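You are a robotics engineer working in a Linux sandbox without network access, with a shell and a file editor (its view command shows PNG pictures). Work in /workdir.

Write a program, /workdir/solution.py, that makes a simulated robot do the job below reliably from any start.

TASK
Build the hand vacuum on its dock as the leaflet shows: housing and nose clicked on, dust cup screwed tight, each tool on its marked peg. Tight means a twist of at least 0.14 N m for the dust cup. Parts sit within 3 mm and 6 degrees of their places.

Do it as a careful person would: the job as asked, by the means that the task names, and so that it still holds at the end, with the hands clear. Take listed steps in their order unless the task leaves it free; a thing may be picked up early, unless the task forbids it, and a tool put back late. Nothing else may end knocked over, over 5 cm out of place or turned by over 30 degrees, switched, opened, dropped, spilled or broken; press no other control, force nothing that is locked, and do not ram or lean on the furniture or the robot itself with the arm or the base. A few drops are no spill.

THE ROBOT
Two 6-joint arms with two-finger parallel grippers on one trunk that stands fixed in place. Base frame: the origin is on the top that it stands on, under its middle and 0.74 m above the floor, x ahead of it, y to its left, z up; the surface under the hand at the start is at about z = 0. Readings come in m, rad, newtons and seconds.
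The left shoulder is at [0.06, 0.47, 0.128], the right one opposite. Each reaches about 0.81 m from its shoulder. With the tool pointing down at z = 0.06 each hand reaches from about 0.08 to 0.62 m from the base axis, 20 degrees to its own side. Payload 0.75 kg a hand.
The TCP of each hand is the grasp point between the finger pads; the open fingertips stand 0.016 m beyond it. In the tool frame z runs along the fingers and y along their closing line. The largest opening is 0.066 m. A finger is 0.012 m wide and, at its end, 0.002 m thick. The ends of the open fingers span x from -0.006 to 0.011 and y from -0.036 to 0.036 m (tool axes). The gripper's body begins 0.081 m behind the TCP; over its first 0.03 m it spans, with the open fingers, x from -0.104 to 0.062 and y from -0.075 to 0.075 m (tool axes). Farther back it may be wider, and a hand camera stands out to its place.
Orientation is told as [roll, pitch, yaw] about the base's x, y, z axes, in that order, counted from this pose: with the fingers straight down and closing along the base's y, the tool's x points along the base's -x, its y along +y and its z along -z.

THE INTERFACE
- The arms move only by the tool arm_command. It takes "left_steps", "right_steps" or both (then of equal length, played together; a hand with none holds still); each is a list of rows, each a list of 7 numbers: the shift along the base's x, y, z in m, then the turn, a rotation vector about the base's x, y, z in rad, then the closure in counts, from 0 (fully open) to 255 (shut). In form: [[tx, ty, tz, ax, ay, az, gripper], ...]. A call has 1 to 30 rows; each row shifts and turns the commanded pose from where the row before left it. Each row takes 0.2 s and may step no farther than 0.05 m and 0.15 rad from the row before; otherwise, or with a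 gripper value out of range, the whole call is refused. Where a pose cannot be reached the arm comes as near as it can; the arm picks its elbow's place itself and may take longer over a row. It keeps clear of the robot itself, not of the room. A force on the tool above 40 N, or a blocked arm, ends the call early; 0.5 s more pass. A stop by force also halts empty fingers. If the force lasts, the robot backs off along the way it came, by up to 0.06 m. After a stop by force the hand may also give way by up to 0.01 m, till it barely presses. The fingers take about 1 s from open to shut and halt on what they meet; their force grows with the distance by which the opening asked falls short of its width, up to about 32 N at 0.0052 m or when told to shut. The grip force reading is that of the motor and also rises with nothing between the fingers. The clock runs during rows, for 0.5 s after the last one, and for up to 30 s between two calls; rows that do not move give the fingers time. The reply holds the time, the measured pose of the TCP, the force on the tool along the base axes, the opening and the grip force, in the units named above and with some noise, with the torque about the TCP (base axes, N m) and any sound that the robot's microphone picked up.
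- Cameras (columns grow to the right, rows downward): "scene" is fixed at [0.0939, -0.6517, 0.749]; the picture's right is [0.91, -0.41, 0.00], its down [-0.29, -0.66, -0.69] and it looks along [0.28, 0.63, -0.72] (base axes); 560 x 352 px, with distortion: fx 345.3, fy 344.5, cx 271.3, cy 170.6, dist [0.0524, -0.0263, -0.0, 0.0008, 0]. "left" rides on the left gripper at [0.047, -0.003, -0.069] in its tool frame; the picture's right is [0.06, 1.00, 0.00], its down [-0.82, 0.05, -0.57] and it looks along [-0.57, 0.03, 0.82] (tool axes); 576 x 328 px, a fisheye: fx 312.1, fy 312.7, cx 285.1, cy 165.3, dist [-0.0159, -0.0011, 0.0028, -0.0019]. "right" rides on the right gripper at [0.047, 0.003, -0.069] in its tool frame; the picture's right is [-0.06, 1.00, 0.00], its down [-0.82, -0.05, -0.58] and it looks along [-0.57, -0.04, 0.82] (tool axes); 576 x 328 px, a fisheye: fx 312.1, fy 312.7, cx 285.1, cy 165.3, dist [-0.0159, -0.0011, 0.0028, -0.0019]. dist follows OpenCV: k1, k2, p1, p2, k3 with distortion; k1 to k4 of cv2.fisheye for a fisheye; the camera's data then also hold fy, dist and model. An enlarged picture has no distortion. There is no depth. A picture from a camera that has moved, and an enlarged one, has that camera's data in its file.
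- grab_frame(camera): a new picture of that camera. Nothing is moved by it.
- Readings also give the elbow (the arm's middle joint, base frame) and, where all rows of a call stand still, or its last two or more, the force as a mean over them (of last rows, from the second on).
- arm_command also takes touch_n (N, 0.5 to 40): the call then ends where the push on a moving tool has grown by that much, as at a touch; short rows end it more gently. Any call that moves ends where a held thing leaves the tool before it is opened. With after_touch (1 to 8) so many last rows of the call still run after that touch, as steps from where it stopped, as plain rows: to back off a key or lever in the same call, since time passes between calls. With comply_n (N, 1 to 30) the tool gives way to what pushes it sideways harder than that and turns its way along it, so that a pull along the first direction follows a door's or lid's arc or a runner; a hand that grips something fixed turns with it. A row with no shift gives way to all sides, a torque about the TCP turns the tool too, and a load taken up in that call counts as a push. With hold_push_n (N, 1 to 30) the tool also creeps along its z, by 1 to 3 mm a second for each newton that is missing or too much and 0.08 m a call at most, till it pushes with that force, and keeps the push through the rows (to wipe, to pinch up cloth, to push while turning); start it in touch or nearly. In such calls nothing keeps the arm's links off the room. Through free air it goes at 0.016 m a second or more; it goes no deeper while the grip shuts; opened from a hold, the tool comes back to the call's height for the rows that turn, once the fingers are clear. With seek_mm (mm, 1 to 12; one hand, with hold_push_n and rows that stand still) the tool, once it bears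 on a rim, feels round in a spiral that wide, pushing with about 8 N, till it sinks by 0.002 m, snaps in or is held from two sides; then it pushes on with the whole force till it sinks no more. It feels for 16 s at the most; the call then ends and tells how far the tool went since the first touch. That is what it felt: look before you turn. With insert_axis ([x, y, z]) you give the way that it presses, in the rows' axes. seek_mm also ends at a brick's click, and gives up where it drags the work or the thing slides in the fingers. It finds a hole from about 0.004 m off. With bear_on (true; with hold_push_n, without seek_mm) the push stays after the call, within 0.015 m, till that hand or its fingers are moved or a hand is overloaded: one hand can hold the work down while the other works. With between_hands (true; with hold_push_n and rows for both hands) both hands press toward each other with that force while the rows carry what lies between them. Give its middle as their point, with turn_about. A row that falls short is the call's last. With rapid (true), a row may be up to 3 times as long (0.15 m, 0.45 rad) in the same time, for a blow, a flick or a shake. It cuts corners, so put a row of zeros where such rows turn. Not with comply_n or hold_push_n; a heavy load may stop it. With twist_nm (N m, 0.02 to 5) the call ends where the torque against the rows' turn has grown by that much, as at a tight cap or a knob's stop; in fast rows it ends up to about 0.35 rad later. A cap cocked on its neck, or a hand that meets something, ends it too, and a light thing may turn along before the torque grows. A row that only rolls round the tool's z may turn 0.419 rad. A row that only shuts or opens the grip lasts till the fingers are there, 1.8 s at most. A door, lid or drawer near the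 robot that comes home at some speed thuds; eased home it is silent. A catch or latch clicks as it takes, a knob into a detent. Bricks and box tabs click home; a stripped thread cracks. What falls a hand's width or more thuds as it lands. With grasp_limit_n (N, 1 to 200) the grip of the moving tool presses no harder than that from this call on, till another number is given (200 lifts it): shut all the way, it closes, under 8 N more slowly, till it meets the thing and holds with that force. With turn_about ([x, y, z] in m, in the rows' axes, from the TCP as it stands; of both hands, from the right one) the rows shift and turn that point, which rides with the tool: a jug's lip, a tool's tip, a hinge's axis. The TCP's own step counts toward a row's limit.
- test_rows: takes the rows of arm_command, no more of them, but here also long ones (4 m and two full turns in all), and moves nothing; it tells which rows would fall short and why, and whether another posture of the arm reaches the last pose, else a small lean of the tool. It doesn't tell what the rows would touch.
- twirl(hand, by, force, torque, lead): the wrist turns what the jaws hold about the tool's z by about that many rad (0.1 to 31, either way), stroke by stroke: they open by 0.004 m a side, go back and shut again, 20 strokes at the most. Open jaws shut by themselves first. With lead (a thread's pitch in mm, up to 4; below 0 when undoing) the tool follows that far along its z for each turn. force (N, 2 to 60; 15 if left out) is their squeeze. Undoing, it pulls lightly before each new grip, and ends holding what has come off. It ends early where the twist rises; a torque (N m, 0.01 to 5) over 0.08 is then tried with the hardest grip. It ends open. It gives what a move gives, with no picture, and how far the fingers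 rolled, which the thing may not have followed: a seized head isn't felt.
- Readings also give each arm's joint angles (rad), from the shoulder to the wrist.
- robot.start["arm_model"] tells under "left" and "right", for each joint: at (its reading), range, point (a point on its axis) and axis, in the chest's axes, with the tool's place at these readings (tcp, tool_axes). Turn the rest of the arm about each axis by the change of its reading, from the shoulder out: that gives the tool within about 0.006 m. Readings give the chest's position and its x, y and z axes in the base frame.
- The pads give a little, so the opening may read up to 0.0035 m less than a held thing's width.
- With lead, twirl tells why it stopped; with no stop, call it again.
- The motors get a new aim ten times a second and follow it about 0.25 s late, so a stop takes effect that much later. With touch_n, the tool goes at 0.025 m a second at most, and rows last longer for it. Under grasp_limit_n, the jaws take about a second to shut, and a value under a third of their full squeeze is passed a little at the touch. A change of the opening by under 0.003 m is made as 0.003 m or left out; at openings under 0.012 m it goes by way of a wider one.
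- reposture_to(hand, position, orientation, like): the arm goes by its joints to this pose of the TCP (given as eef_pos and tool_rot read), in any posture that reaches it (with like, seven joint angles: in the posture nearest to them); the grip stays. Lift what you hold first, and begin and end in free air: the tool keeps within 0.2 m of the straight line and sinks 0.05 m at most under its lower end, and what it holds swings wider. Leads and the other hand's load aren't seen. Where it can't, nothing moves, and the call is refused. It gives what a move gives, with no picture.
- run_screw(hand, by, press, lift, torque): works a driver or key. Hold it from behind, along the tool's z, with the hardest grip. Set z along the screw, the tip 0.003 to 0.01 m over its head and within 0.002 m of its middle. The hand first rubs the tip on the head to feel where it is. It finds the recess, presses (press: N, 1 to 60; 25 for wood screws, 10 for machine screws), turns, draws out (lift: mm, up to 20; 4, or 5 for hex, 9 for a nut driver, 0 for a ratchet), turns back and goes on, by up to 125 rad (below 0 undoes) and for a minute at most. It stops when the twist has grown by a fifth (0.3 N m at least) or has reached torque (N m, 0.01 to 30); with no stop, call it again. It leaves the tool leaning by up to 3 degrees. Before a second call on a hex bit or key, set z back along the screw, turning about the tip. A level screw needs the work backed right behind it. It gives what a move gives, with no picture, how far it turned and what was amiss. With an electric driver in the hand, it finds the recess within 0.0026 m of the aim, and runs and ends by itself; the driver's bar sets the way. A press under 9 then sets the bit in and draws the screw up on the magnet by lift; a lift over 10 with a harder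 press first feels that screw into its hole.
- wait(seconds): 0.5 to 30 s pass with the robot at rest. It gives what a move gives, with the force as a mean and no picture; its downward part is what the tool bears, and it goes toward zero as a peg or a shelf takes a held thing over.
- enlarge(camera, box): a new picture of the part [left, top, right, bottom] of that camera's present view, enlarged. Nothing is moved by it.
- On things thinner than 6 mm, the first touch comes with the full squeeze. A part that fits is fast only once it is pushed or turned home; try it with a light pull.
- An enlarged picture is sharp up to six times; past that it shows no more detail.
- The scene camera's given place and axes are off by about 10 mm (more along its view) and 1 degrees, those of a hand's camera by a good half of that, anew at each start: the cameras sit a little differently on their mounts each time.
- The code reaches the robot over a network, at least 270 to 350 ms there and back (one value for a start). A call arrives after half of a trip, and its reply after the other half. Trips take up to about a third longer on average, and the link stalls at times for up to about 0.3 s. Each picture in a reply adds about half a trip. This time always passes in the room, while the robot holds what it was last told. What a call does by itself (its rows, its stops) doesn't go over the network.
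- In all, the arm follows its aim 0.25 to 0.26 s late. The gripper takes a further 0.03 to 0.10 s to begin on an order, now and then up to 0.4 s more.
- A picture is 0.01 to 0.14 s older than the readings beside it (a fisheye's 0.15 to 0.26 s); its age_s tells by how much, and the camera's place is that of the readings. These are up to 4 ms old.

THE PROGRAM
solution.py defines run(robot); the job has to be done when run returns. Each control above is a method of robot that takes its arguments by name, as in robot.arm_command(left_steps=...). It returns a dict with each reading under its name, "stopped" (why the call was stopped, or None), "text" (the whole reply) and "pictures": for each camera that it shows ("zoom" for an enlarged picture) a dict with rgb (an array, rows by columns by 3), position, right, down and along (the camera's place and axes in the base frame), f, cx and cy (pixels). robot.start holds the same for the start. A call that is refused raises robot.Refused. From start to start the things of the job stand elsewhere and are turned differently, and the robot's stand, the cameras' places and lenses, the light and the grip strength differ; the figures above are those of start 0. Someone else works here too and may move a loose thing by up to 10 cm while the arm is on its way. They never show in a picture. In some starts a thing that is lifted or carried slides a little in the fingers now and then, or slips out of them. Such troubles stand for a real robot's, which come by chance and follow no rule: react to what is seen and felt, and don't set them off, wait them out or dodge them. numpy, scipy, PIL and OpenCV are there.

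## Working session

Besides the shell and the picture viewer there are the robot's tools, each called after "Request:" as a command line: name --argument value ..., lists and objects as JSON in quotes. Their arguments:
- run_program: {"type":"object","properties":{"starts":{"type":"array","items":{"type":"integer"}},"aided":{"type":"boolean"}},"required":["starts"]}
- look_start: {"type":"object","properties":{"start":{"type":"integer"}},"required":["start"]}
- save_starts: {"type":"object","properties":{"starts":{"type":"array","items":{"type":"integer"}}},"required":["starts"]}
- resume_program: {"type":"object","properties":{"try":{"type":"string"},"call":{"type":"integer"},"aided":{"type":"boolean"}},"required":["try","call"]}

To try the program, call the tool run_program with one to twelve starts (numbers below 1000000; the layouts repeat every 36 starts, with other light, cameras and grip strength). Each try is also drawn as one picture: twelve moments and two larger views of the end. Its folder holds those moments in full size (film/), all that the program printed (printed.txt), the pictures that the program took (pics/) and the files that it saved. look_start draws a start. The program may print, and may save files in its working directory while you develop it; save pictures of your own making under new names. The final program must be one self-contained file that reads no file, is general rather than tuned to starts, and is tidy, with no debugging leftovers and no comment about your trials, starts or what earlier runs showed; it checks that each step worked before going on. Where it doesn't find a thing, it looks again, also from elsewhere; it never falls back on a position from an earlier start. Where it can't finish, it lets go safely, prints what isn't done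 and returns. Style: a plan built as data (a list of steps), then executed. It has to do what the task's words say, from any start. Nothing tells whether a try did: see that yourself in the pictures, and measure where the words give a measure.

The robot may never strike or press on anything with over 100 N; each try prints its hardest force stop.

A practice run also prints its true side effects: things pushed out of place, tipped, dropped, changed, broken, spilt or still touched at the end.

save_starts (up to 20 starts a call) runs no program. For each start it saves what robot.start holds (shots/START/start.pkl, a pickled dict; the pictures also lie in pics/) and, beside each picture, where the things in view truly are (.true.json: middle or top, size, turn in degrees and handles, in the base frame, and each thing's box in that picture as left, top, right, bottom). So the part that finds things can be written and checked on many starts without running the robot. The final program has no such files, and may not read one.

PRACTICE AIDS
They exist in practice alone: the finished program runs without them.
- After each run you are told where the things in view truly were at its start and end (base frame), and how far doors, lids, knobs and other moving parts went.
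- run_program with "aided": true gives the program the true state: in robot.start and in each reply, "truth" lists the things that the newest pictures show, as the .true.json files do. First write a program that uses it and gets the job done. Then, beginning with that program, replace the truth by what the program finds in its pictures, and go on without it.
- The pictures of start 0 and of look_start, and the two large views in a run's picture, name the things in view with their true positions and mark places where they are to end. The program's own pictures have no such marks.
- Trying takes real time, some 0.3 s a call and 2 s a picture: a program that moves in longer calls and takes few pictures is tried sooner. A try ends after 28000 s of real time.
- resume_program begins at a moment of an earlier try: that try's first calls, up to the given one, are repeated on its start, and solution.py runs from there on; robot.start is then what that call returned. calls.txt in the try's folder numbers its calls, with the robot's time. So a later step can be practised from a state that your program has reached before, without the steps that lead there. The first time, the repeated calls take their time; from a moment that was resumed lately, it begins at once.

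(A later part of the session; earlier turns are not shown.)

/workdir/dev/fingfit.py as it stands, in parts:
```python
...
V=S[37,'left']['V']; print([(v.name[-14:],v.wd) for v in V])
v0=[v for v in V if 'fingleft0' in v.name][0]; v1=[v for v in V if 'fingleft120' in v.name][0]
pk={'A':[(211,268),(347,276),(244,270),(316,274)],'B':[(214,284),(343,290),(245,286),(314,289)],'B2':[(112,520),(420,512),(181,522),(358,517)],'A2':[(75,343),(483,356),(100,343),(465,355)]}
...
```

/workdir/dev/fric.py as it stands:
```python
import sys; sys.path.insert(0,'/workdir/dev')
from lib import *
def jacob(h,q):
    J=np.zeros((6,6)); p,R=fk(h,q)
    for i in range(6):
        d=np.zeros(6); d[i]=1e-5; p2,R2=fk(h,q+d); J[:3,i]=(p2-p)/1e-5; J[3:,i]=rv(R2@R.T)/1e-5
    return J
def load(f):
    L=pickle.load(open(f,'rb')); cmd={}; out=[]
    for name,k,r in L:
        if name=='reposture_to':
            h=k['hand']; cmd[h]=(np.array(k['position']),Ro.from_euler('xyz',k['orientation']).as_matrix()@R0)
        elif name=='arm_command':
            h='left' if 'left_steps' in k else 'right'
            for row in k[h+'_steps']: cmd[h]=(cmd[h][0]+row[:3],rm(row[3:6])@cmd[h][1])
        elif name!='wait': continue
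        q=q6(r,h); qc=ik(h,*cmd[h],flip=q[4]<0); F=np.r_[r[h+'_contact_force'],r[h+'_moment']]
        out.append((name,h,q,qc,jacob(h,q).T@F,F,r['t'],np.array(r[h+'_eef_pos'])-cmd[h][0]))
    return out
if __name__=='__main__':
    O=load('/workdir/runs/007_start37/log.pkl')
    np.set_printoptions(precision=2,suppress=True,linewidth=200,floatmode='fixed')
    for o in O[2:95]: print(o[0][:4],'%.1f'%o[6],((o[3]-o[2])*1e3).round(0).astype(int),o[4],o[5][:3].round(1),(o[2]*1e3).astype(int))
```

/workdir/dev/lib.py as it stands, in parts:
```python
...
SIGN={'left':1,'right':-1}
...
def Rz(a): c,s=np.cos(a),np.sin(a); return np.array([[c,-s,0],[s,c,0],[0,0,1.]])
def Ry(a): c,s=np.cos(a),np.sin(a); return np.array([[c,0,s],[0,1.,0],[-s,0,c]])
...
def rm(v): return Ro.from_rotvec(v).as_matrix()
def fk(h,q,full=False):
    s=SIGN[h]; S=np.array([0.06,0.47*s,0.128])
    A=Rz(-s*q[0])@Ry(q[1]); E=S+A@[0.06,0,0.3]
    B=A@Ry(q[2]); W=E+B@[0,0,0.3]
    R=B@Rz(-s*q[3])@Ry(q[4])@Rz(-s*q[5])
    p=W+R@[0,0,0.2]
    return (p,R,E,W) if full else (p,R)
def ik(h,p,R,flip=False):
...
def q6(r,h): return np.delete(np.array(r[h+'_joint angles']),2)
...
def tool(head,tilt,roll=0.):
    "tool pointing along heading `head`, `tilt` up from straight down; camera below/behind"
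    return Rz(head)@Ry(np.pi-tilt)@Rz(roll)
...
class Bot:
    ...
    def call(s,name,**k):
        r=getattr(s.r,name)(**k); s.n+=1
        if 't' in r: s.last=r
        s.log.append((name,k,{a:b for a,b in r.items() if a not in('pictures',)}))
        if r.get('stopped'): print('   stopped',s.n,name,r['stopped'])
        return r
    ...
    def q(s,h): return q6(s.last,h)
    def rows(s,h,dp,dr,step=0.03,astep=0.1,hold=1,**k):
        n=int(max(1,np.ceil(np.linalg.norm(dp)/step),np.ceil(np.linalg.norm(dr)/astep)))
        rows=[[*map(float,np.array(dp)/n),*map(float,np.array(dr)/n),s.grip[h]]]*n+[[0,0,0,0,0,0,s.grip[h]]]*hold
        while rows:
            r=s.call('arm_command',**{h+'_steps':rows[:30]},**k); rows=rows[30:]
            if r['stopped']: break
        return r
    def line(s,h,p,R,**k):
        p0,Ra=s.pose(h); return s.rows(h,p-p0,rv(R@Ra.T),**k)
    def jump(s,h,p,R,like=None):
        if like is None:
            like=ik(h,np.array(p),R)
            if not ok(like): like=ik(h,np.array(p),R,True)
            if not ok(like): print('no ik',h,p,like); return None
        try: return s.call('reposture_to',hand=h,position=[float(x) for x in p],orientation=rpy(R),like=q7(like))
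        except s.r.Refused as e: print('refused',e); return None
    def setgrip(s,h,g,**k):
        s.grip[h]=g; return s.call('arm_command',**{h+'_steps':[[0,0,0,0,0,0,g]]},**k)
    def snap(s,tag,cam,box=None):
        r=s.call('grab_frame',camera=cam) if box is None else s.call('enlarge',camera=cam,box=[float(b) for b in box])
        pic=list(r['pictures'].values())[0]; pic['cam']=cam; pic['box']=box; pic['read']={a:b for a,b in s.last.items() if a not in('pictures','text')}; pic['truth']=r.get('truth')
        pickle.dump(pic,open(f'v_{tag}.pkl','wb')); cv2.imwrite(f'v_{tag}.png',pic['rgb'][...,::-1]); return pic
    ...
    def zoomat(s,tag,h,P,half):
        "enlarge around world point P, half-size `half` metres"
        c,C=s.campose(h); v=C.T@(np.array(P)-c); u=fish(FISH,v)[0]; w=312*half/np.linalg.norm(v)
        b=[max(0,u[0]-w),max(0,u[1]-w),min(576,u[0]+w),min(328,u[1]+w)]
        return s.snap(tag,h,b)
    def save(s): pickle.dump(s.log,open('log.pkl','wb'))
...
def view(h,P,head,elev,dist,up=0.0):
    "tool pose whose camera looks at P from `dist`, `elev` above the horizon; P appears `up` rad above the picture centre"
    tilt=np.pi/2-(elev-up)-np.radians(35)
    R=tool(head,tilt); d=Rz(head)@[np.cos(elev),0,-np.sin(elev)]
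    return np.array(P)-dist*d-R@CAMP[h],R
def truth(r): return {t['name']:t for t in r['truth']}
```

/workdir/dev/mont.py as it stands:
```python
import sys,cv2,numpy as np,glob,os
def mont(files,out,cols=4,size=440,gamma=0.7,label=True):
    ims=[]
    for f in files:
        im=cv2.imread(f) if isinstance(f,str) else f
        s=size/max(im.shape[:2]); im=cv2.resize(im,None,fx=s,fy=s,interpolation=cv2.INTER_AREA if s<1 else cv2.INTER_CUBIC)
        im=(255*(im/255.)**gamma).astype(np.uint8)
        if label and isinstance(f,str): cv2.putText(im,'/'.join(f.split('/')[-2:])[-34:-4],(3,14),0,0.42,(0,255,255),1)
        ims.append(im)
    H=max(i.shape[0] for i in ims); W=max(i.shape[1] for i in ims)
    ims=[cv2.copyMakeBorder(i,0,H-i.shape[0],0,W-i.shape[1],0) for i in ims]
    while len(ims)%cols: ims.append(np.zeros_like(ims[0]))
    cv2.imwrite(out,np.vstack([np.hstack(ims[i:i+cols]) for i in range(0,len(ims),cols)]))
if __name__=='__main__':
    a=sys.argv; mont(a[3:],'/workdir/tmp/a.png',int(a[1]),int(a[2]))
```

```bash
cd /workdir; cat >> dev/calib_model.py <<'E'
            if mode==0: OUT=globals().setdefault('OUT',{}); OUT[st,h]=dict(off=x[:6],m=O[0]['m']+x[6:9],M=rm(x[9:12])@O[0]['M'])
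pickle.dump(OUT,open('/workdir/tmp/calib.pkl','wb'))
E
python3 dev/calib_model.py | grep ' 0 rms'
cat > solution.py <<'E'
import sys,os; sys.path.insert(0,'/workdir/dev')
from lib import *
def run(robot):
    b=Bot(robot); st=int(os.getcwd().split('start')[-1]); C=pickle.load(open('/workdir/tmp/calib.pkl','rb'))
    T=truth(robot.start)
    def nom(h,p,R): return fk(h,ik(h,np.array(p),R)-C[st,h]['off'])
    if st==37:
        P=np.array([0.3,0.06,0.25]); b.jump('right',np.array([0.25,-0.42,0.3]),tool(0.5,0.2))
        hd=1.25; p,R=view('right',P+[0,0,0.06],hd,0.1,0.25,0.45); print(ik('right',p,R)); b.jump('right',p,R)
        for k,(roll,g) in enumerate([(0,0),(np.pi/2,0),(-np.pi/2,0),(0,255),(np.pi/4,0),(-np.pi/4,0)]):
            b.jump('left',*nom('left',P,tool(hd-np.pi+roll+0.0,0.0))) ; b.setgrip('left',g); b.call('wait',seconds=0.5)
            b.snap(f'grip{k}','right',[0,0,576,328]); b.zoomat(f'gripz{k}','right',P+[0,0,0.04],0.085)
    else:
        pts=[np.array(t['centre']) for n,t in T.items() if 'board' not in n and 'leaf' not in n]
        for h,s in SIGN.items(): b.jump(h,np.array([0.25,0.42*s,0.3]),tool(-0.5*s,0.2))
        h='left' if st==48 else 'right'; s=SIGN[h]
        G=[np.array([x,s*y,0.012]) for x in np.arange(0.25,0.45,0.01) for y in np.arange(0.1,0.3,0.01)]
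        X=max(G,key=lambda g:min(np.linalg.norm(g[:2]-p[:2]) for p in pts)); print(X,min(np.linalg.norm(X[:2]-p[:2]) for p in pts))
        b.setgrip(h,255); hd=np.arctan2(X[1]-0.47*s,X[0]-0.06)
        for R in (tool(hd,0.0),tool(hd,0.5),tool(hd+1.5,0.45)):
            b.jump(h,*nom(h,X-R[:,2]*0.016+[0,0,0.15],R)); b.rows(h,[0,0,-0.135],[0,0,0])
            for k in range(14):
                r=b.rows(h,[0,0,-0.003],[0,0,0],hold=3); print(k,np.array(r[h+'_eef_pos']),r.get(h+'_mean force'))
                if r['stopped'] or r[h+'_contact_force'][2]>22: break
            for d in([0,0.008,0],[0,-0.016,0],[0,0.008,0],[0.008,0,0],[-0.016,0,0],[0.008,0,0]):
                r=b.rows(h,d,[0,0,0],hold=3); print(d,np.array(r[h+'_eef_pos']),r.get(h+'_mean force'))
            b.rows(h,[0,0,0.15],[0,0,0])
    b.save()
E
```

```text
37 left 0 rms mm 0.29 deg 0.130 off [ 0.6  0.1 -0.3 -1.2 -0.4 -0.1] mnt [ 3.9 -0.5  7.8] [-0.4 -0.3 -0.3]  
37 right 0 rms mm 0.49 deg 0.102 off [ 0.8  0.3 -0.5 -2.8  1.2 -1.1] mnt [-5.7 11.   2.9] [0.1 0.6 0.6]  
48 left 0 rms mm 0.56 deg 0.144 off [-0.1  0.2 -0.4 -1.   1.6 -1.2] mnt [  4.    0.7 -10.9] [ 0.1  0.1 -0.5]  
48 right 0 rms mm 0.46 deg 0.232 off [ 0.7  0.6 -0.4 -2.8  0.5  1.3] mnt [3.7 2.4 2.9] [-0.1 -0.4 -1. ]  
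55 left 0 rms mm 0.54 deg 0.194 off [ 1.3  0.5 -0.  -2.1 -1.9  1.1] mnt [ 0.7 -2.2  5.5] [-0.1 -0.2 -0.2]  
55 right 0 rms mm 0.56 deg 0.165 off [ 0.1  0.4 -0.2 -1.1  0.6  1.5] mnt [-5.5  1.2  9. ] [-0.2  0.1  0.2]  
56 left 0 rms mm 0.31 deg 0.093 off [ 0.5  0.  -0.  -0.7 -0.7  0.9] mnt [ 8.  -3.  -5.3] [-0.5 -0.1 -1.7]  
56 right 0 rms mm 0.72 deg 0.169 off [-0.3 -0.  -0.1  1.8 -0.4 -0.2] mnt [ 1.6 -4.2  6.6] [-1.  -0.5 -2.8]  
```

Request:
run_program --starts '[37,48]' --aided true

```text
start 37: the program ran to its end; ended at 43 s after 32 calls; force stops 0; side effects: none; picture: runs/008_start37/film.png
truly, at the start (base frame, m): charging dock middle [0.315, -0.03, 0.029], turned -90.0 degrees; battery handle middle [0.219, 0.001, 0.047], turned -165.0 degrees; fan motor middle [0.234, 0.211, 0.032], turned -166.0 degrees; foam filter middle [0.449, 0.08, 0.023], turned 28.0 degrees; pleated filter middle [0.373, 0.324, 0.03], turned -74.0 degrees; mesh shroud middle [0.244, -0.409, 0.038], turned -70.0 degrees; slot nozzle middle [0.43, -0.197, 0.055], turned 100.0 degrees; dusting brush middle [0.462, -0.361, 0.038], turned 21.0 degrees; wide nozzle middle [0.393, -0.418, 0.041], turned -30.0 degrees; motor housing middle [0.445, 0.34, 0.037], turned 14.0 degrees; dust cup middle [0.212, -0.275, 0.037], turned 173.0 degrees; nose cone middle [0.305, -0.31, 0.03], turned 55.0 degrees; hand vacuum board middle [0.335, -0.03, 0.006], turned -90.0 degrees; hand vacuum leaflet middle [0.615, 0.017, 0.133], turned -90.0 degrees
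truly, at the end (base frame, m): charging dock middle [0.315, -0.03, 0.029], turned -90.0 degrees; battery handle middle [0.219, 0.001, 0.047], turned -165.0 degrees; fan motor middle [0.234, 0.211, 0.032], turned -166.0 degrees; foam filter middle [0.449, 0.08, 0.023], turned 28.0 degrees; pleated filter middle [0.373, 0.324, 0.03], turned -74.0 degrees; mesh shroud middle [0.244, -0.409, 0.038], turned -70.0 degrees; slot nozzle middle [0.43, -0.197, 0.055], turned 100.0 degrees; dusting brush middle [0.462, -0.361, 0.038], turned 21.0 degrees; wide nozzle middle [0.393, -0.418, 0.041], turned -30.0 degrees; motor housing middle [0.445, 0.34, 0.037], turned 14.0 degrees; dust cup middle [0.212, -0.275, 0.037], turned 173.0 degrees; nose cone middle [0.305, -0.31, 0.03], turned 55.0 degrees; hand vacuum board middle [0.335, -0.03, 0.006], turned -90.0 degrees; hand vacuum leaflet middle [0.615, 0.017, 0.133], turned -90.0 degrees
[ 0.9616 -0.4488  2.0527  0.88    0.3646 -0.9228]

start 48: the program ran to its end; ended at 90 s after 52 calls; force stops 0; side effects: none; picture: runs/008_start48/film.png
truly, at the start (base frame, m): charging dock middle [0.315, -0.03, 0.029], turned -90.0 degrees; battery handle middle [0.116, 0.163, 0.025], turned -84.0 degrees; fan motor middle [0.242, 0.17, 0.032], turned -22.0 degrees; foam filter middle [0.454, -0.008, 0.023], turned 163.0 degrees; pleated filter middle [0.477, 0.252, 0.03], turned -175.0 degrees; mesh shroud middle [0.21, -0.087, 0.038], turned 164.0 degrees; slot nozzle middle [0.46, 0.108, 0.055], turned 166.0 degrees; dusting brush middle [0.571, -0.282, 0.017], turned 64.0 degrees; wide nozzle middle [0.315, -0.276, 0.041], turned 136.0 degrees; motor housing middle [0.33, 0.249, 0.037], turned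 109.0 degrees; dust cup middle [0.259, -0.383, 0.037], turned 176.0 degrees; nose cone middle [0.423, -0.26, 0.03], turned 71.0 degrees; hand vacuum board middle [0.335, -0.03, 0.006], turned -90.0 degrees; hand vacuum leaflet middle [0.613, -0.021, 0.133], turned -89.0 degrees
truly, at the end (base frame, m): charging dock middle [0.315, -0.031, 0.029], turned -91.0 degrees; battery handle middle [0.116, 0.163, 0.025], turned -84.0 degrees; fan motor middle [0.242, 0.17, 0.032], turned -22.0 degrees; foam filter middle [0.454, -0.008, 0.023], turned 163.0 degrees; pleated filter middle [0.477, 0.252, 0.03], turned -175.0 degrees; mesh shroud middle [0.21, -0.087, 0.038], turned 164.0 degrees; slot nozzle middle [0.46, 0.108, 0.055], turned 166.0 degrees; dusting brush middle [0.571, -0.282, 0.017], turned 64.0 degrees; wide nozzle middle [0.315, -0.276, 0.041], turned 136.0 degrees; motor housing middle [0.322, 0.246, 0.037], turned -165.0 degrees; dust cup middle [0.26, -0.375, 0.037], turned 86.0 degrees; nose cone middle [0.423, -0.26, 0.03], turned 71.0 degrees; hand vacuum board middle [0.335, -0.031, 0.006], turned -90.0 degrees; hand vacuum leaflet middle [0.613, -0.021, 0.133], turned -89.0 degrees
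[0.34  0.1   0.012] 0.1202663710269832
0 [0.3386 0.0963 0.036 ] [0.53, -0.35, 0.69]
1 [0.3385 0.0961 0.0325] [0.15, -0.2, 1.04]
2 [0.3386 0.096  0.0295] [0.37, -0.09, 0.88]
3 [0.3388 0.0958 0.0292] [-0.57, 1.46, 7.48]
4 [0.3388 0.0958 0.0291] [-2.1, 3.33, 11.97]
5 [0.3389 0.0957 0.029 ] [-2.85, 5.02, 16.62]
6 [0.3389 0.0957 0.0289] [-3.58, 6.37, 18.36]
7 [0.339  0.0956 0.0288] [-5.17, 7.88, 21.54]
8 [0.3391 0.0956 0.0287] [-6.2, 10.24, 26.4]
[0, 0.008, 0] [0.339  0.0962 0.0282] [-2.59, 1.85, 21.33]
[0, -0.016, 0] [0.3392 0.0958 0.028 ] [-12.28, 19.25, 27.61]
[0, 0.008, 0] [0.3394 0.0957 0.028 ] [-6.34, 10.31, 25.93]
[0.008, 0, 0] [0.3397 0.0956 0.0278] [-11.52, 14.27, 24.93]
[-0.016, 0, 0] [0.3395 0.0955 0.0279] [-1.42, 4.7, 21.67]
[0.008, 0, 0] [0.3395 0.0955 0.0278] [-5.98, 9.52, 22.9]
0 [0.332  0.1036 0.0352] [0.19, -0.23, 0.83]
1 [0.3325 0.103  0.0334] [-1.44, 1.66, 4.75]
2 [0.3327 0.1027 0.0333] [-3.47, 4.1, 9.7]
3 [0.3331 0.1024 0.0334] [-4.67, 5.62, 11.88]
4 [0.3335 0.1019 0.0333] [-7.16, 9.21, 17.34]
5 [0.334  0.1013 0.0331] [-7.79, 9.75, 19.82]
6 [0.3345 0.1007 0.0331] [-10.35, 12.74, 25.83]
[0, 0.008, 0] [0.3344 0.1011 0.0334] [-3.13, 2.28, 18.05]
[0, -0.016, 0] [0.3365 0.0972 0.033 ] [-10.62, 15.77, 24.81]
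[0, 0.008, 0] [0.3366 0.0974 0.0331] [-5.8, 7.67, 21.15]
[0.008, 0, 0] [0.3369 0.0975 0.0331] [-11.16, 11.56, 23.32]
[-0.016, 0, 0] [0.3363 0.0973 0.0333] [0.52, 2.28, 15.76]
[0.008, 0, 0] [0.3365 0.0974 0.0332] [-3.35, 4.63, 17.16]
0 [0.333  0.0918 0.037 ] [-1.86, 1.84, 8.87]
1 [0.333  0.0917 0.0369] [-3.51, 3.37, 13.1]
2 [0.333  0.0917 0.0368] [-4.89, 4.48, 16.97]
3 [0.333  0.0917 0.0367] [-5.16, 5.03, 18.94]
4 [0.333  0.0917 0.0367] [-5.77, 5.85, 21.89]
5 [0.3331 0.0916 0.0366] [-7.17, 7.18, 25.37]
[0, 0.008, 0] [0.3332 0.0921 0.0365] [-3.13, 1.89, 23.32]
[0, -0.016, 0] [0.3335 0.0917 0.0364] [-12.26, 17.71, 27.97]
[0, 0.008, 0] [0.3335 0.0918 0.0364] [-7.03, 8.51, 26.79]
[0.008, 0, 0] [0.3338 0.0916 0.0364] [-12.9, 15.01, 26.84]
[-0.016, 0, 0] [0.3334 0.0916 0.0363] [-1.63, 4.24, 22.73]
[0.008, 0, 0] [0.3336 0.0916 0.0363] [-5.95, 9.62, 23.13]
```

```bash
cd /workdir; python3 - <<'E'
import sys; sys.path.insert(0,'dev')
from fric import *
O=load('runs/008_start48/log.pkl'); O=[o for o in O if o[0]=='arm_command' and np.linalg.norm(o[5][:3])>4]
E=np.array([o[3]-o[2] for o in O]); T=np.array([o[4] for o in O])
for j in range(6):
    A=np.c_[T[:,j],np.ones(len(T))]; x=np.linalg.lstsq(A,E[:,j],rcond=None)[0]; print(j,'K',-1/x[0],'off',x[1]*1e3,'rms',(A@x-E[:,j]).std()*1e3,T[:,j].min(),T[:,j].max())
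for o in O[::2]: print(((o[3]-o[2])*1e3).round(0),o[4].round(2))
E
python3 dev/mont.py 4 450 runs/008_start37/v_grip[0-3].png runs/008_start37/v_gripz[0-3].png
```

```text
0 K 98.7907968769578 off -0.05396218620149128 rms 4.260028697080121 -0.9514060220461444 1.1561592899757382
1 K 227.88369701026116 off -19.513089096689434 rms 5.227568180741449 -11.34417870543667 -2.3970759361066736
2 K 187.19605710555078 off -8.769042976784148 rms 4.512339157576164 -5.260807108220896 0.3927397564310547
3 K 102.27116936044072 off 0.6475541376159804 rms 3.694612172055608 -1.3329046868413958 0.3180956009065235
4 K 131.32283185520896 off -4.905612357051383 rms 5.739289478749704 -1.4178637299244032 4.789242113900117
5 K 32.86923182229337 off 0.8295881524109078 rms 4.771590289222013 -0.17974526822199047 0.0426452166996985
[-0. -4.  2.  3. -5. -3.] [-0.01 -4.02 -1.77  0.07  0.36 -0.01]
[ -0.   7.   1.   3. -12.  -4.] [ 0.   -7.19 -2.81  0.06  0.9  -0.06]
[ -0.  18.   4.   3. -22.  -4.] [-0.26 -9.02 -2.99  0.04  1.5  -0.04]
[-9. 18. 15.  3. -9. -8.] [ 0.3  -9.18 -4.73  0.16  0.49  0.04]
[ -0.  21.   7.   5. -25.  -2.] [ -0.47 -11.34  -3.28  -0.06   2.19  -0.07]
[ 14.  18.  15.   7. -15.   7.] [-0.95 -9.24 -4.02 -0.42  1.08 -0.11]
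[-2. -6. -5. -4.  1.  6.] [ 0.39 -2.4  -0.83  0.05  0.01 -0.01]
[-2.  7. -2. -2. -7.  1.] [-0.22 -5.02 -1.37 -0.05  0.12 -0.02]
[ -0.  19.   0.  -5. -10.   4.] [ 0.05 -7.73 -1.52 -0.    0.48 -0.01]
[-12.  13.  11.  -5.  10.   0.] [ 0.86 -7.8  -4.78  0.15 -1.28  0.01]
[-2. 17. 10. -4. -4.  3.] [ 0.18 -8.61 -3.46  0.03 -0.45 -0.02]
[11.  9. 18. -2. 11.  7.] [-0.58 -6.75 -4.59 -0.08 -1.42 -0.01]
[  3.  -6.  11.  -2. -16.   9.] [ 0.63 -3.58 -1.43 -0.2   0.57 -0.04]
[ -0.   4.  14.   2. -28.  10.] [ 0.13 -7.42 -2.44 -0.74  1.66 -0.06]
[ -2.  19.   8.   7. -26.   7.] [ 0.73 -9.22 -2.99 -0.74  2.02 -0.07]
[-10.  20.  17.  13. -14.   6.] [  0.81 -10.29  -5.26  -1.2    0.77  -0.05]
[ -4.  24.   8.  12. -31.   6.] [  0.52 -11.2   -3.44  -1.01   2.6   -0.09]
[ 12.  17.  19.  15. -23.   5.] [-0.47 -9.7  -4.03 -1.33  1.56 -0.01]
```

View /workdir/tmp/a.png

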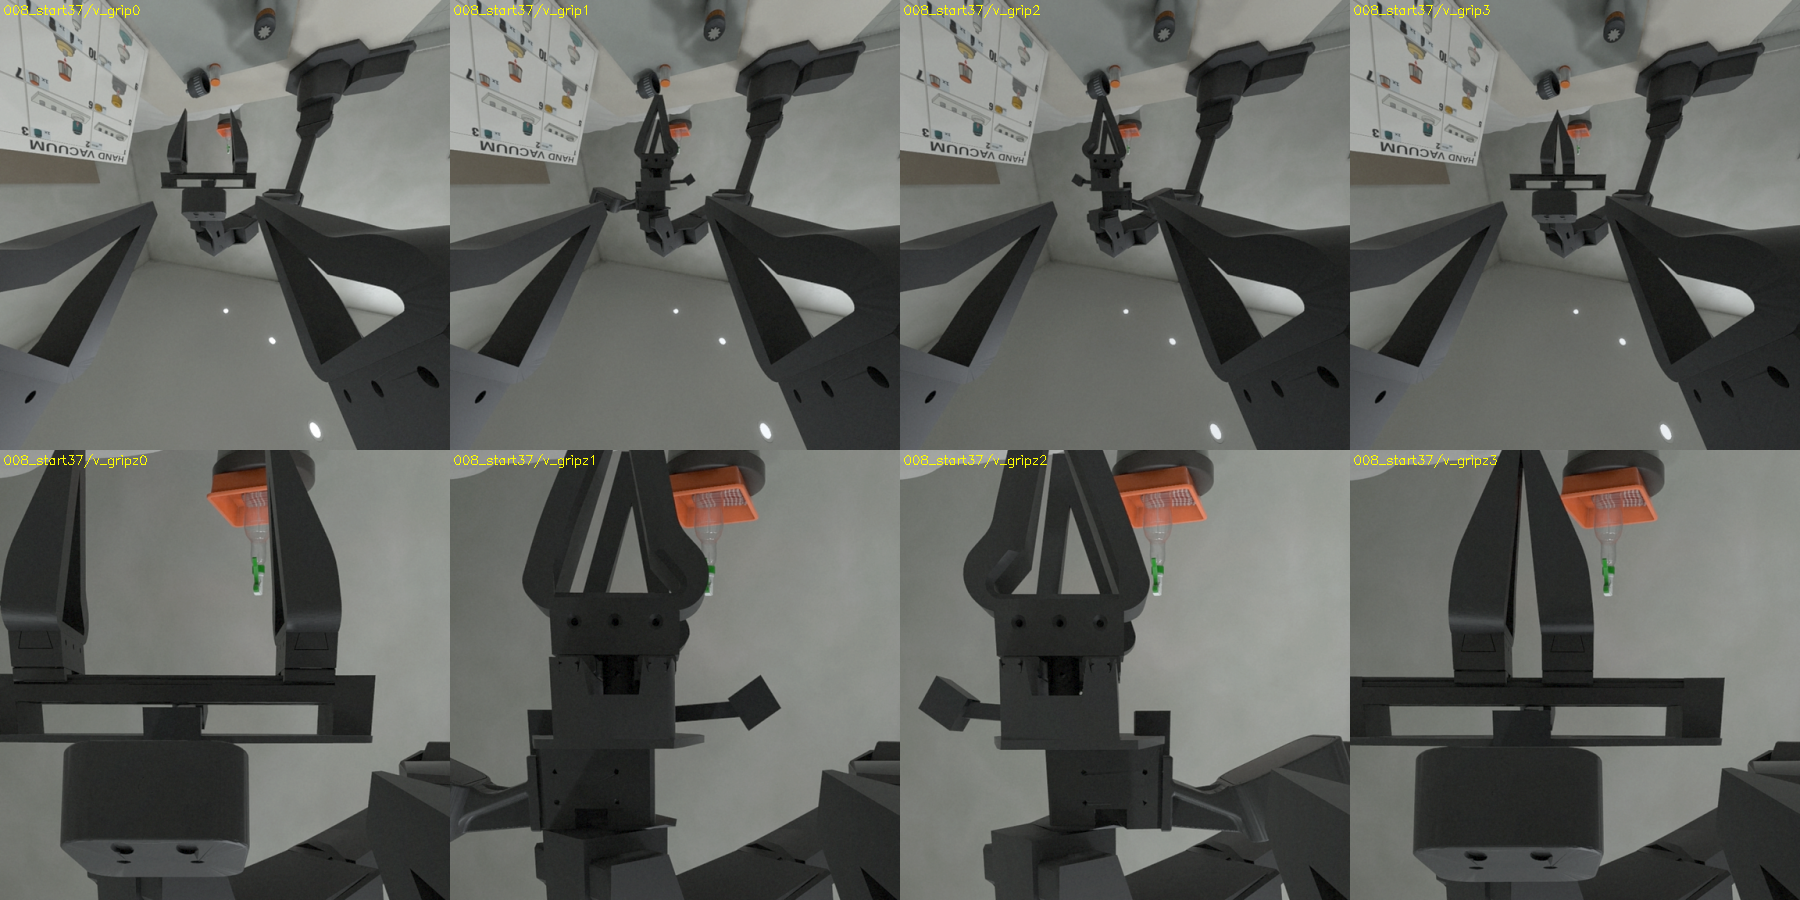

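```bash
cd /workdir; python3 - <<'E'
import sys; sys.path.insert(0,'dev')
from lib import *
C=pickle.load(open('tmp/calib.pkl','rb')); out=[]
for k,ax in((0,1),(1,0),(2,0)):
    ims=[]
    for nm in(f'grip{k}',f'gripz{k}'):
        pic=pickle.load(open(f'runs/008_start37/v_{nm}.pkl','rb')); r=pic['read']
        c=C[37,'right']; p,R=fk('right',q6(r,'right')+c['off']); cp=p+R@c['m']; cR=R@c['M']
        p,R=fk('left',q6(r,'left')+C[37,'left']['off']); print(k,R.T@(cp-p))
        a,z=np.meshgrid(np.arange(-120,120,.4),np.arange(30,-220,-.4)); X=np.zeros(a.shape+(3,)); X[...,ax]=a; X[...,2]=z
        v=(X*1e-3@R.T+p-cp)@cR; u=(pic['f']*v[...,:2]/v[...,2:]+[pic['cx'],pic['cy']]).astype(np.float32)
        ims.append(cv2.remap(pic['rgb'][...,::-1].copy(),u,None,cv2.INTER_CUBIC))
    im=np.where(ims[1].sum(2,keepdims=True)>10,ims[1],ims[0]); im=(255*(im/255.)**0.55).astype(np.uint8)
    for a in range(-100,120,20): x=int((a+120)/.4); cv2.line(im,(x,0),(x,700),(0,255,255) if a==0 else (255,200,100),1); cv2.putText(im,str(a),(x+1,12),0,.4,(0,0,255))
    for z in range(20,-220,-20): y=int((30-z)/.4); cv2.line(im,(0,y),(700,y),(0,255,255) if z==0 else (255,200,100),1); cv2.putText(im,str(z),(0,y-1),0,.4,(0,0,255))
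    out.append(im)
cv2.imwrite('tmp/a.png',np.hstack(out))
E
```

```text
0 [-0.2461 -0.0155 -0.0961]
0 [-0.2461 -0.0155 -0.0961]
1 [ 0.0129 -0.2451 -0.0957]
1 [ 0.0129 -0.2451 -0.0957]
2 [-0.0165  0.2443 -0.0963]
2 [-0.0165  0.2443 -0.0963]
```

View /workdir/tmp/a.png

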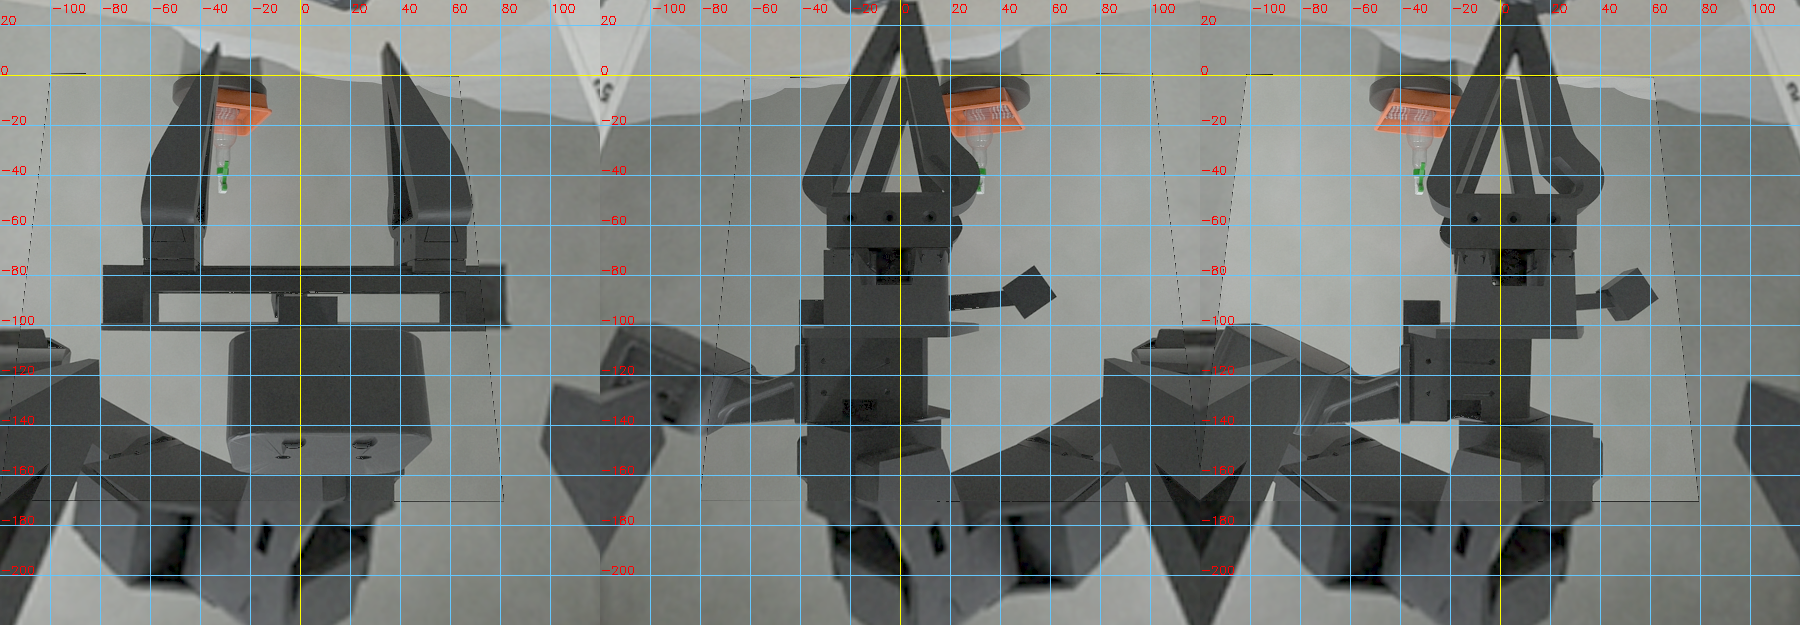

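```bash
cd /workdir
python3 - <<'E'
import sys; sys.path.insert(0,'dev')
from fric import *
def grav(h,q):
    s=SIGN[h]; p,R,E,W=fk(h,q,True); S=np.array([0.06,0.47*s,0.128]); g=np.array([0,0,-1.])
    ay=Rz(-s*q[0])[:,1]; B=Rz(-s*q[0])@Ry(q[1]+q[2]); a4=-s*B[:,2]; a5=(B@Rz(-s*q[3]))[:,1]
    t=lambda X,O,a: np.cross(X-O,g)@a
    return np.array([0,t(W,S,ay),t(p,E,ay),t(p,W,a4),t(p,W,a5),0])
for kind in('reposture_to','wait','arm_command'):
  print(kind)
  for st in(37,48,55,56):
    O=load(f'runs/007_start{st}/log.pkl')
    for h in SIGN:
        Q=[o for o in O if o[1]==h]; D=[]
        for i in range(2,len(Q)):
            if Q[i][0]!=kind: continue
            dq=Q[i][2]-Q[i-(2 if kind=='wait' else 1)][2]; D.append((Q[i][3]-Q[i][2],dq,grav(h,Q[i][2])))
        E,dq,G=map(np.array,zip(*D)); s=''
        for j in range(6):
            k=abs(dq[:,j])>0.006; A=np.c_[np.sign(dq[k,j]),np.ones(k.sum()),G[k,j]*10]
            if j in(0,5): A=A[:,:2]
            x=np.linalg.solve(A.T@A+np.diag([1e-6,.3,1e-6])[:A.shape[1],:A.shape[1]],A.T@E[k,j]*1e3); s+=' | '+' '.join('%5.1f'%v for v in x)+' ±%.1f'%(A@x-E[k,j]*1e3).std()
        print(st,h[0],s)
E
```

```text
reposture_to
37 l  |   5.9   1.1 ±1.4 |  11.2   4.7  -5.5 ±2.3 |  10.9  -0.5  -2.7 ±2.6 |   3.9  -0.8  -5.2 ±3.2 |   2.8  -1.7   0.2 ±3.0 |   8.4   3.4 ±3.9
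37 r  |   4.5   0.4 ±2.2 |  12.7   7.6  -6.1 ±2.1 |  10.5  -1.0  -2.4 ±3.0 |   5.1  -1.7  -4.3 ±2.9 |   3.7   0.8  -5.0 ±3.0 |   7.0   2.3 ±3.9
48 l  |   4.7  -0.6 ±2.4 |  10.9   2.0  -4.8 ±3.0 |  10.0  -7.4  -0.3 ±2.8 |   3.2   0.7  -7.5 ±3.4 |   2.3   0.9  -6.5 ±2.8 |   6.2   0.7 ±4.5
48 r  |   5.2   0.2 ±1.6 |  11.9   7.2  -6.3 ±2.1 |  10.2  -1.9  -1.7 ±2.7 |   3.2   0.5  -5.6 ±2.3 |   3.2  -0.8  -4.7 ±2.9 |   6.2   0.7 ±3.1
55 l  |   5.0  -1.2 ±2.1 |  12.0   4.9  -5.5 ±4.8 |   9.9  -1.9  -1.8 ±4.7 |   1.4   0.5  -7.2 ±2.6 |   3.0  -2.4  -2.1 ±3.4 |   7.0  -0.4 ±2.1
55 r  |   3.6  -0.6 ±1.9 |  11.9   4.9  -5.7 ±2.1 |  10.4  -2.5  -1.8 ±2.2 |   3.4   0.0  -2.0 ±2.8 |   3.5  -0.8  -2.8 ±2.5 |   6.9   0.4 ±2.7
56 l  |   6.3  -0.1 ±1.8 |   9.5  -0.9  -3.7 ±2.5 |  11.0  -7.1  -0.9 ±4.5 |   4.0   1.7  -6.9 ±1.9 |   3.7   3.1  -8.0 ±3.6 |   6.1  -0.1 ±2.5
56 r  |   4.4  -0.2 ±1.6 |  10.6   5.3  -5.4 ±2.3 |   9.9  -1.4  -2.2 ±3.3 |   2.5   0.5  -7.1 ±2.5 |   2.2   0.2  -3.0 ±3.1 |   5.2   1.4 ±3.1
wait
37 l  |   5.2   0.5 ±1.9 |  10.3   3.6  -5.3 ±2.0 |   8.6   1.8  -3.0 ±2.3 |   1.7   0.0  -6.2 ±2.5 |   1.0  -2.4   1.2 ±2.4 |   5.9   0.7 ±3.4
37 r  |   3.8   0.1 ±1.6 |  11.0   6.3  -6.0 ±2.1 |   6.7   2.0  -2.9 ±2.4 |   0.8  -1.3  -7.5 ±2.1 |   1.3  -1.0  -2.5 ±3.1 |   5.0   1.7 ±3.2
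48 l  |   3.4  -0.3 ±2.0 |   9.1  -1.5  -3.9 ±2.3 |   7.5  -5.4  -0.9 ±2.6 |  -0.2   1.3  -8.4 ±3.3 |   1.0   1.1  -5.0 ±2.9 |   5.1   0.7 ±3.9
48 r  |   4.3   0.4 ±2.1 |  10.9   4.1  -5.3 ±2.9 |   8.5  -4.0  -1.4 ±3.1 |   1.9   0.1  -5.4 ±2.2 |   1.6  -0.2  -3.2 ±3.4 |   5.1   0.7 ±2.7
55 l  |   4.0  -0.5 ±2.2 |  10.4  -1.9  -4.2 ±3.9 |   7.2   0.5  -2.5 ±4.0 |   0.6   0.3  -4.9 ±1.8 |   1.2  -1.4  -3.6 ±2.9 |   4.7   0.1 ±1.9
55 r  |   3.5  -0.4 ±1.8 |  10.4   3.6  -5.4 ±2.0 |   8.4  -2.6  -1.8 ±2.2 |   2.5  -0.3  -1.7 ±2.4 |   2.0  -0.2  -2.3 ±2.3 |   4.7   1.0 ±2.6
56 l  |   5.3  -0.1 ±1.1 |   8.6  -6.3  -2.6 ±2.4 |   8.6  -5.6  -1.0 ±4.8 |   2.2   1.1  -6.6 ±1.7 |   2.2   1.6  -6.7 ±3.9 |   5.0   0.2 ±2.6
56 r  |   4.0  -0.2 ±1.7 |   9.2   6.1  -5.5 ±1.8 |   7.5  -1.2  -2.5 ±2.4 |   0.7   0.2  -7.3 ±2.5 |   1.2   1.1  -2.8 ±2.4 |   3.9   2.0 ±3.3
arm_command
37 l  |   5.9  -0.1 ±1.4 |   9.2  -0.5  -4.7 ±2.6 |   8.5   3.3  -3.2 ±3.6 |   1.2  -2.2 -12.0 ±1.1 |   1.7  -0.9  -1.9 ±3.7 |   5.4  -1.1 ±3.3
37 r  |   4.1   1.7 ±1.1 |  11.4   2.1  -4.9 ±2.2 |   7.2   4.8  -4.7 ±3.2 |  -2.9  -0.0 -151.1 ±0.0 |   1.3  -3.3  22.3 ±2.1 |   6.4   1.9 ±2.1
48 l  |   2.5   0.4 ±1.7 |   8.0  -1.8  -4.2 ±1.4 |   7.3  -0.6  -2.1 ±1.7 |   0.6   0.9  -3.8 ±2.9 |   1.3   1.7  -4.0 ±2.0 |   4.6   1.1 ±3.3
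48 r  |   3.7   0.7 ±2.3 |   9.7  -0.2  -4.5 ±1.3 |   7.0   1.0  -2.6 ±1.5 |   0.8   0.7  -3.4 ±0.6 |  -0.4   0.4  -4.1 ±2.5 |   5.4   2.1 ±2.8
55 l  |   3.7   2.6 ±1.8 |  12.3  -1.8  -4.4 ±2.1 |   8.2  -2.6  -2.1 ±3.9 |  -0.0  -1.6 -11.5 ±0.3 |   1.3   3.1 -15.3 ±2.2 |   4.2   1.7 ±1.8
55 r  |   3.4   0.6 ±2.2 |  11.9  -1.3  -3.4 ±4.0 |   6.3  -9.9  -1.4 ±6.8 |  -4.2  -0.0  -0.3 ±0.0 |  -0.6   3.0 220.6 ±3.7 |   5.3  -1.2 ±1.7
56 l  |   5.4   1.0 ±3.2 |   8.4  -2.0  -4.0 ±2.5 |   8.5   0.9  -3.0 ±2.7 |   2.6  -0.6  -4.6 ±2.8 |   1.7  -9.5  16.1 ±1.9 |   4.5   0.6 ±3.7
56 r  |   4.2   0.4 ±1.3 |  10.7   0.3  -4.7 ±1.3 |   8.5   1.9  -3.4 ±2.7 |   0.1  -0.1  -3.4 ±2.0 |   1.3  -7.1  30.8 ±1.7 |   5.0   0.9 ±2.5
```

```bash
cd /workdir
python3 - <<'E'
import sys; sys.path.insert(0,'dev')
from lib import *
C=pickle.load(open('tmp/calib.pkl','rb')); out=[]
for nm in('fingleft0','fingleft120'):
    pic=pickle.load(open(f'runs/007_start37/v_{nm}.pkl','rb')); im=(255*(pic['rgb'][...,::-1]/255.)**0.5).astype(np.uint8)
    im=cv2.resize(im[240:576],None,fx=3,fy=3,interpolation=cv2.INTER_CUBIC)
    for x in range(0,576,50): cv2.line(im,(x*3+1,0),(x*3+1,12),(0,0,255),1); cv2.putText(im,str(x),(x*3+3,22),0,.45,(0,0,255))
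    for y in range(250,576,50): cv2.line(im,(0,(y-240)*3+1),(12,(y-240)*3+1),(0,0,255),1); cv2.putText(im,str(y),(14,(y-240)*3+5),0,.45,(0,0,255))
    out.append(im[:900]); print(pic['f'],pic['cx'],pic['cy'],pic['read']['left_grip_width'])
cv2.imwrite('tmp/a.png',np.vstack(out))
E
```

```text
175.4 281.1 289.7 0.066
175.4 281.1 289.7 0.0351
```

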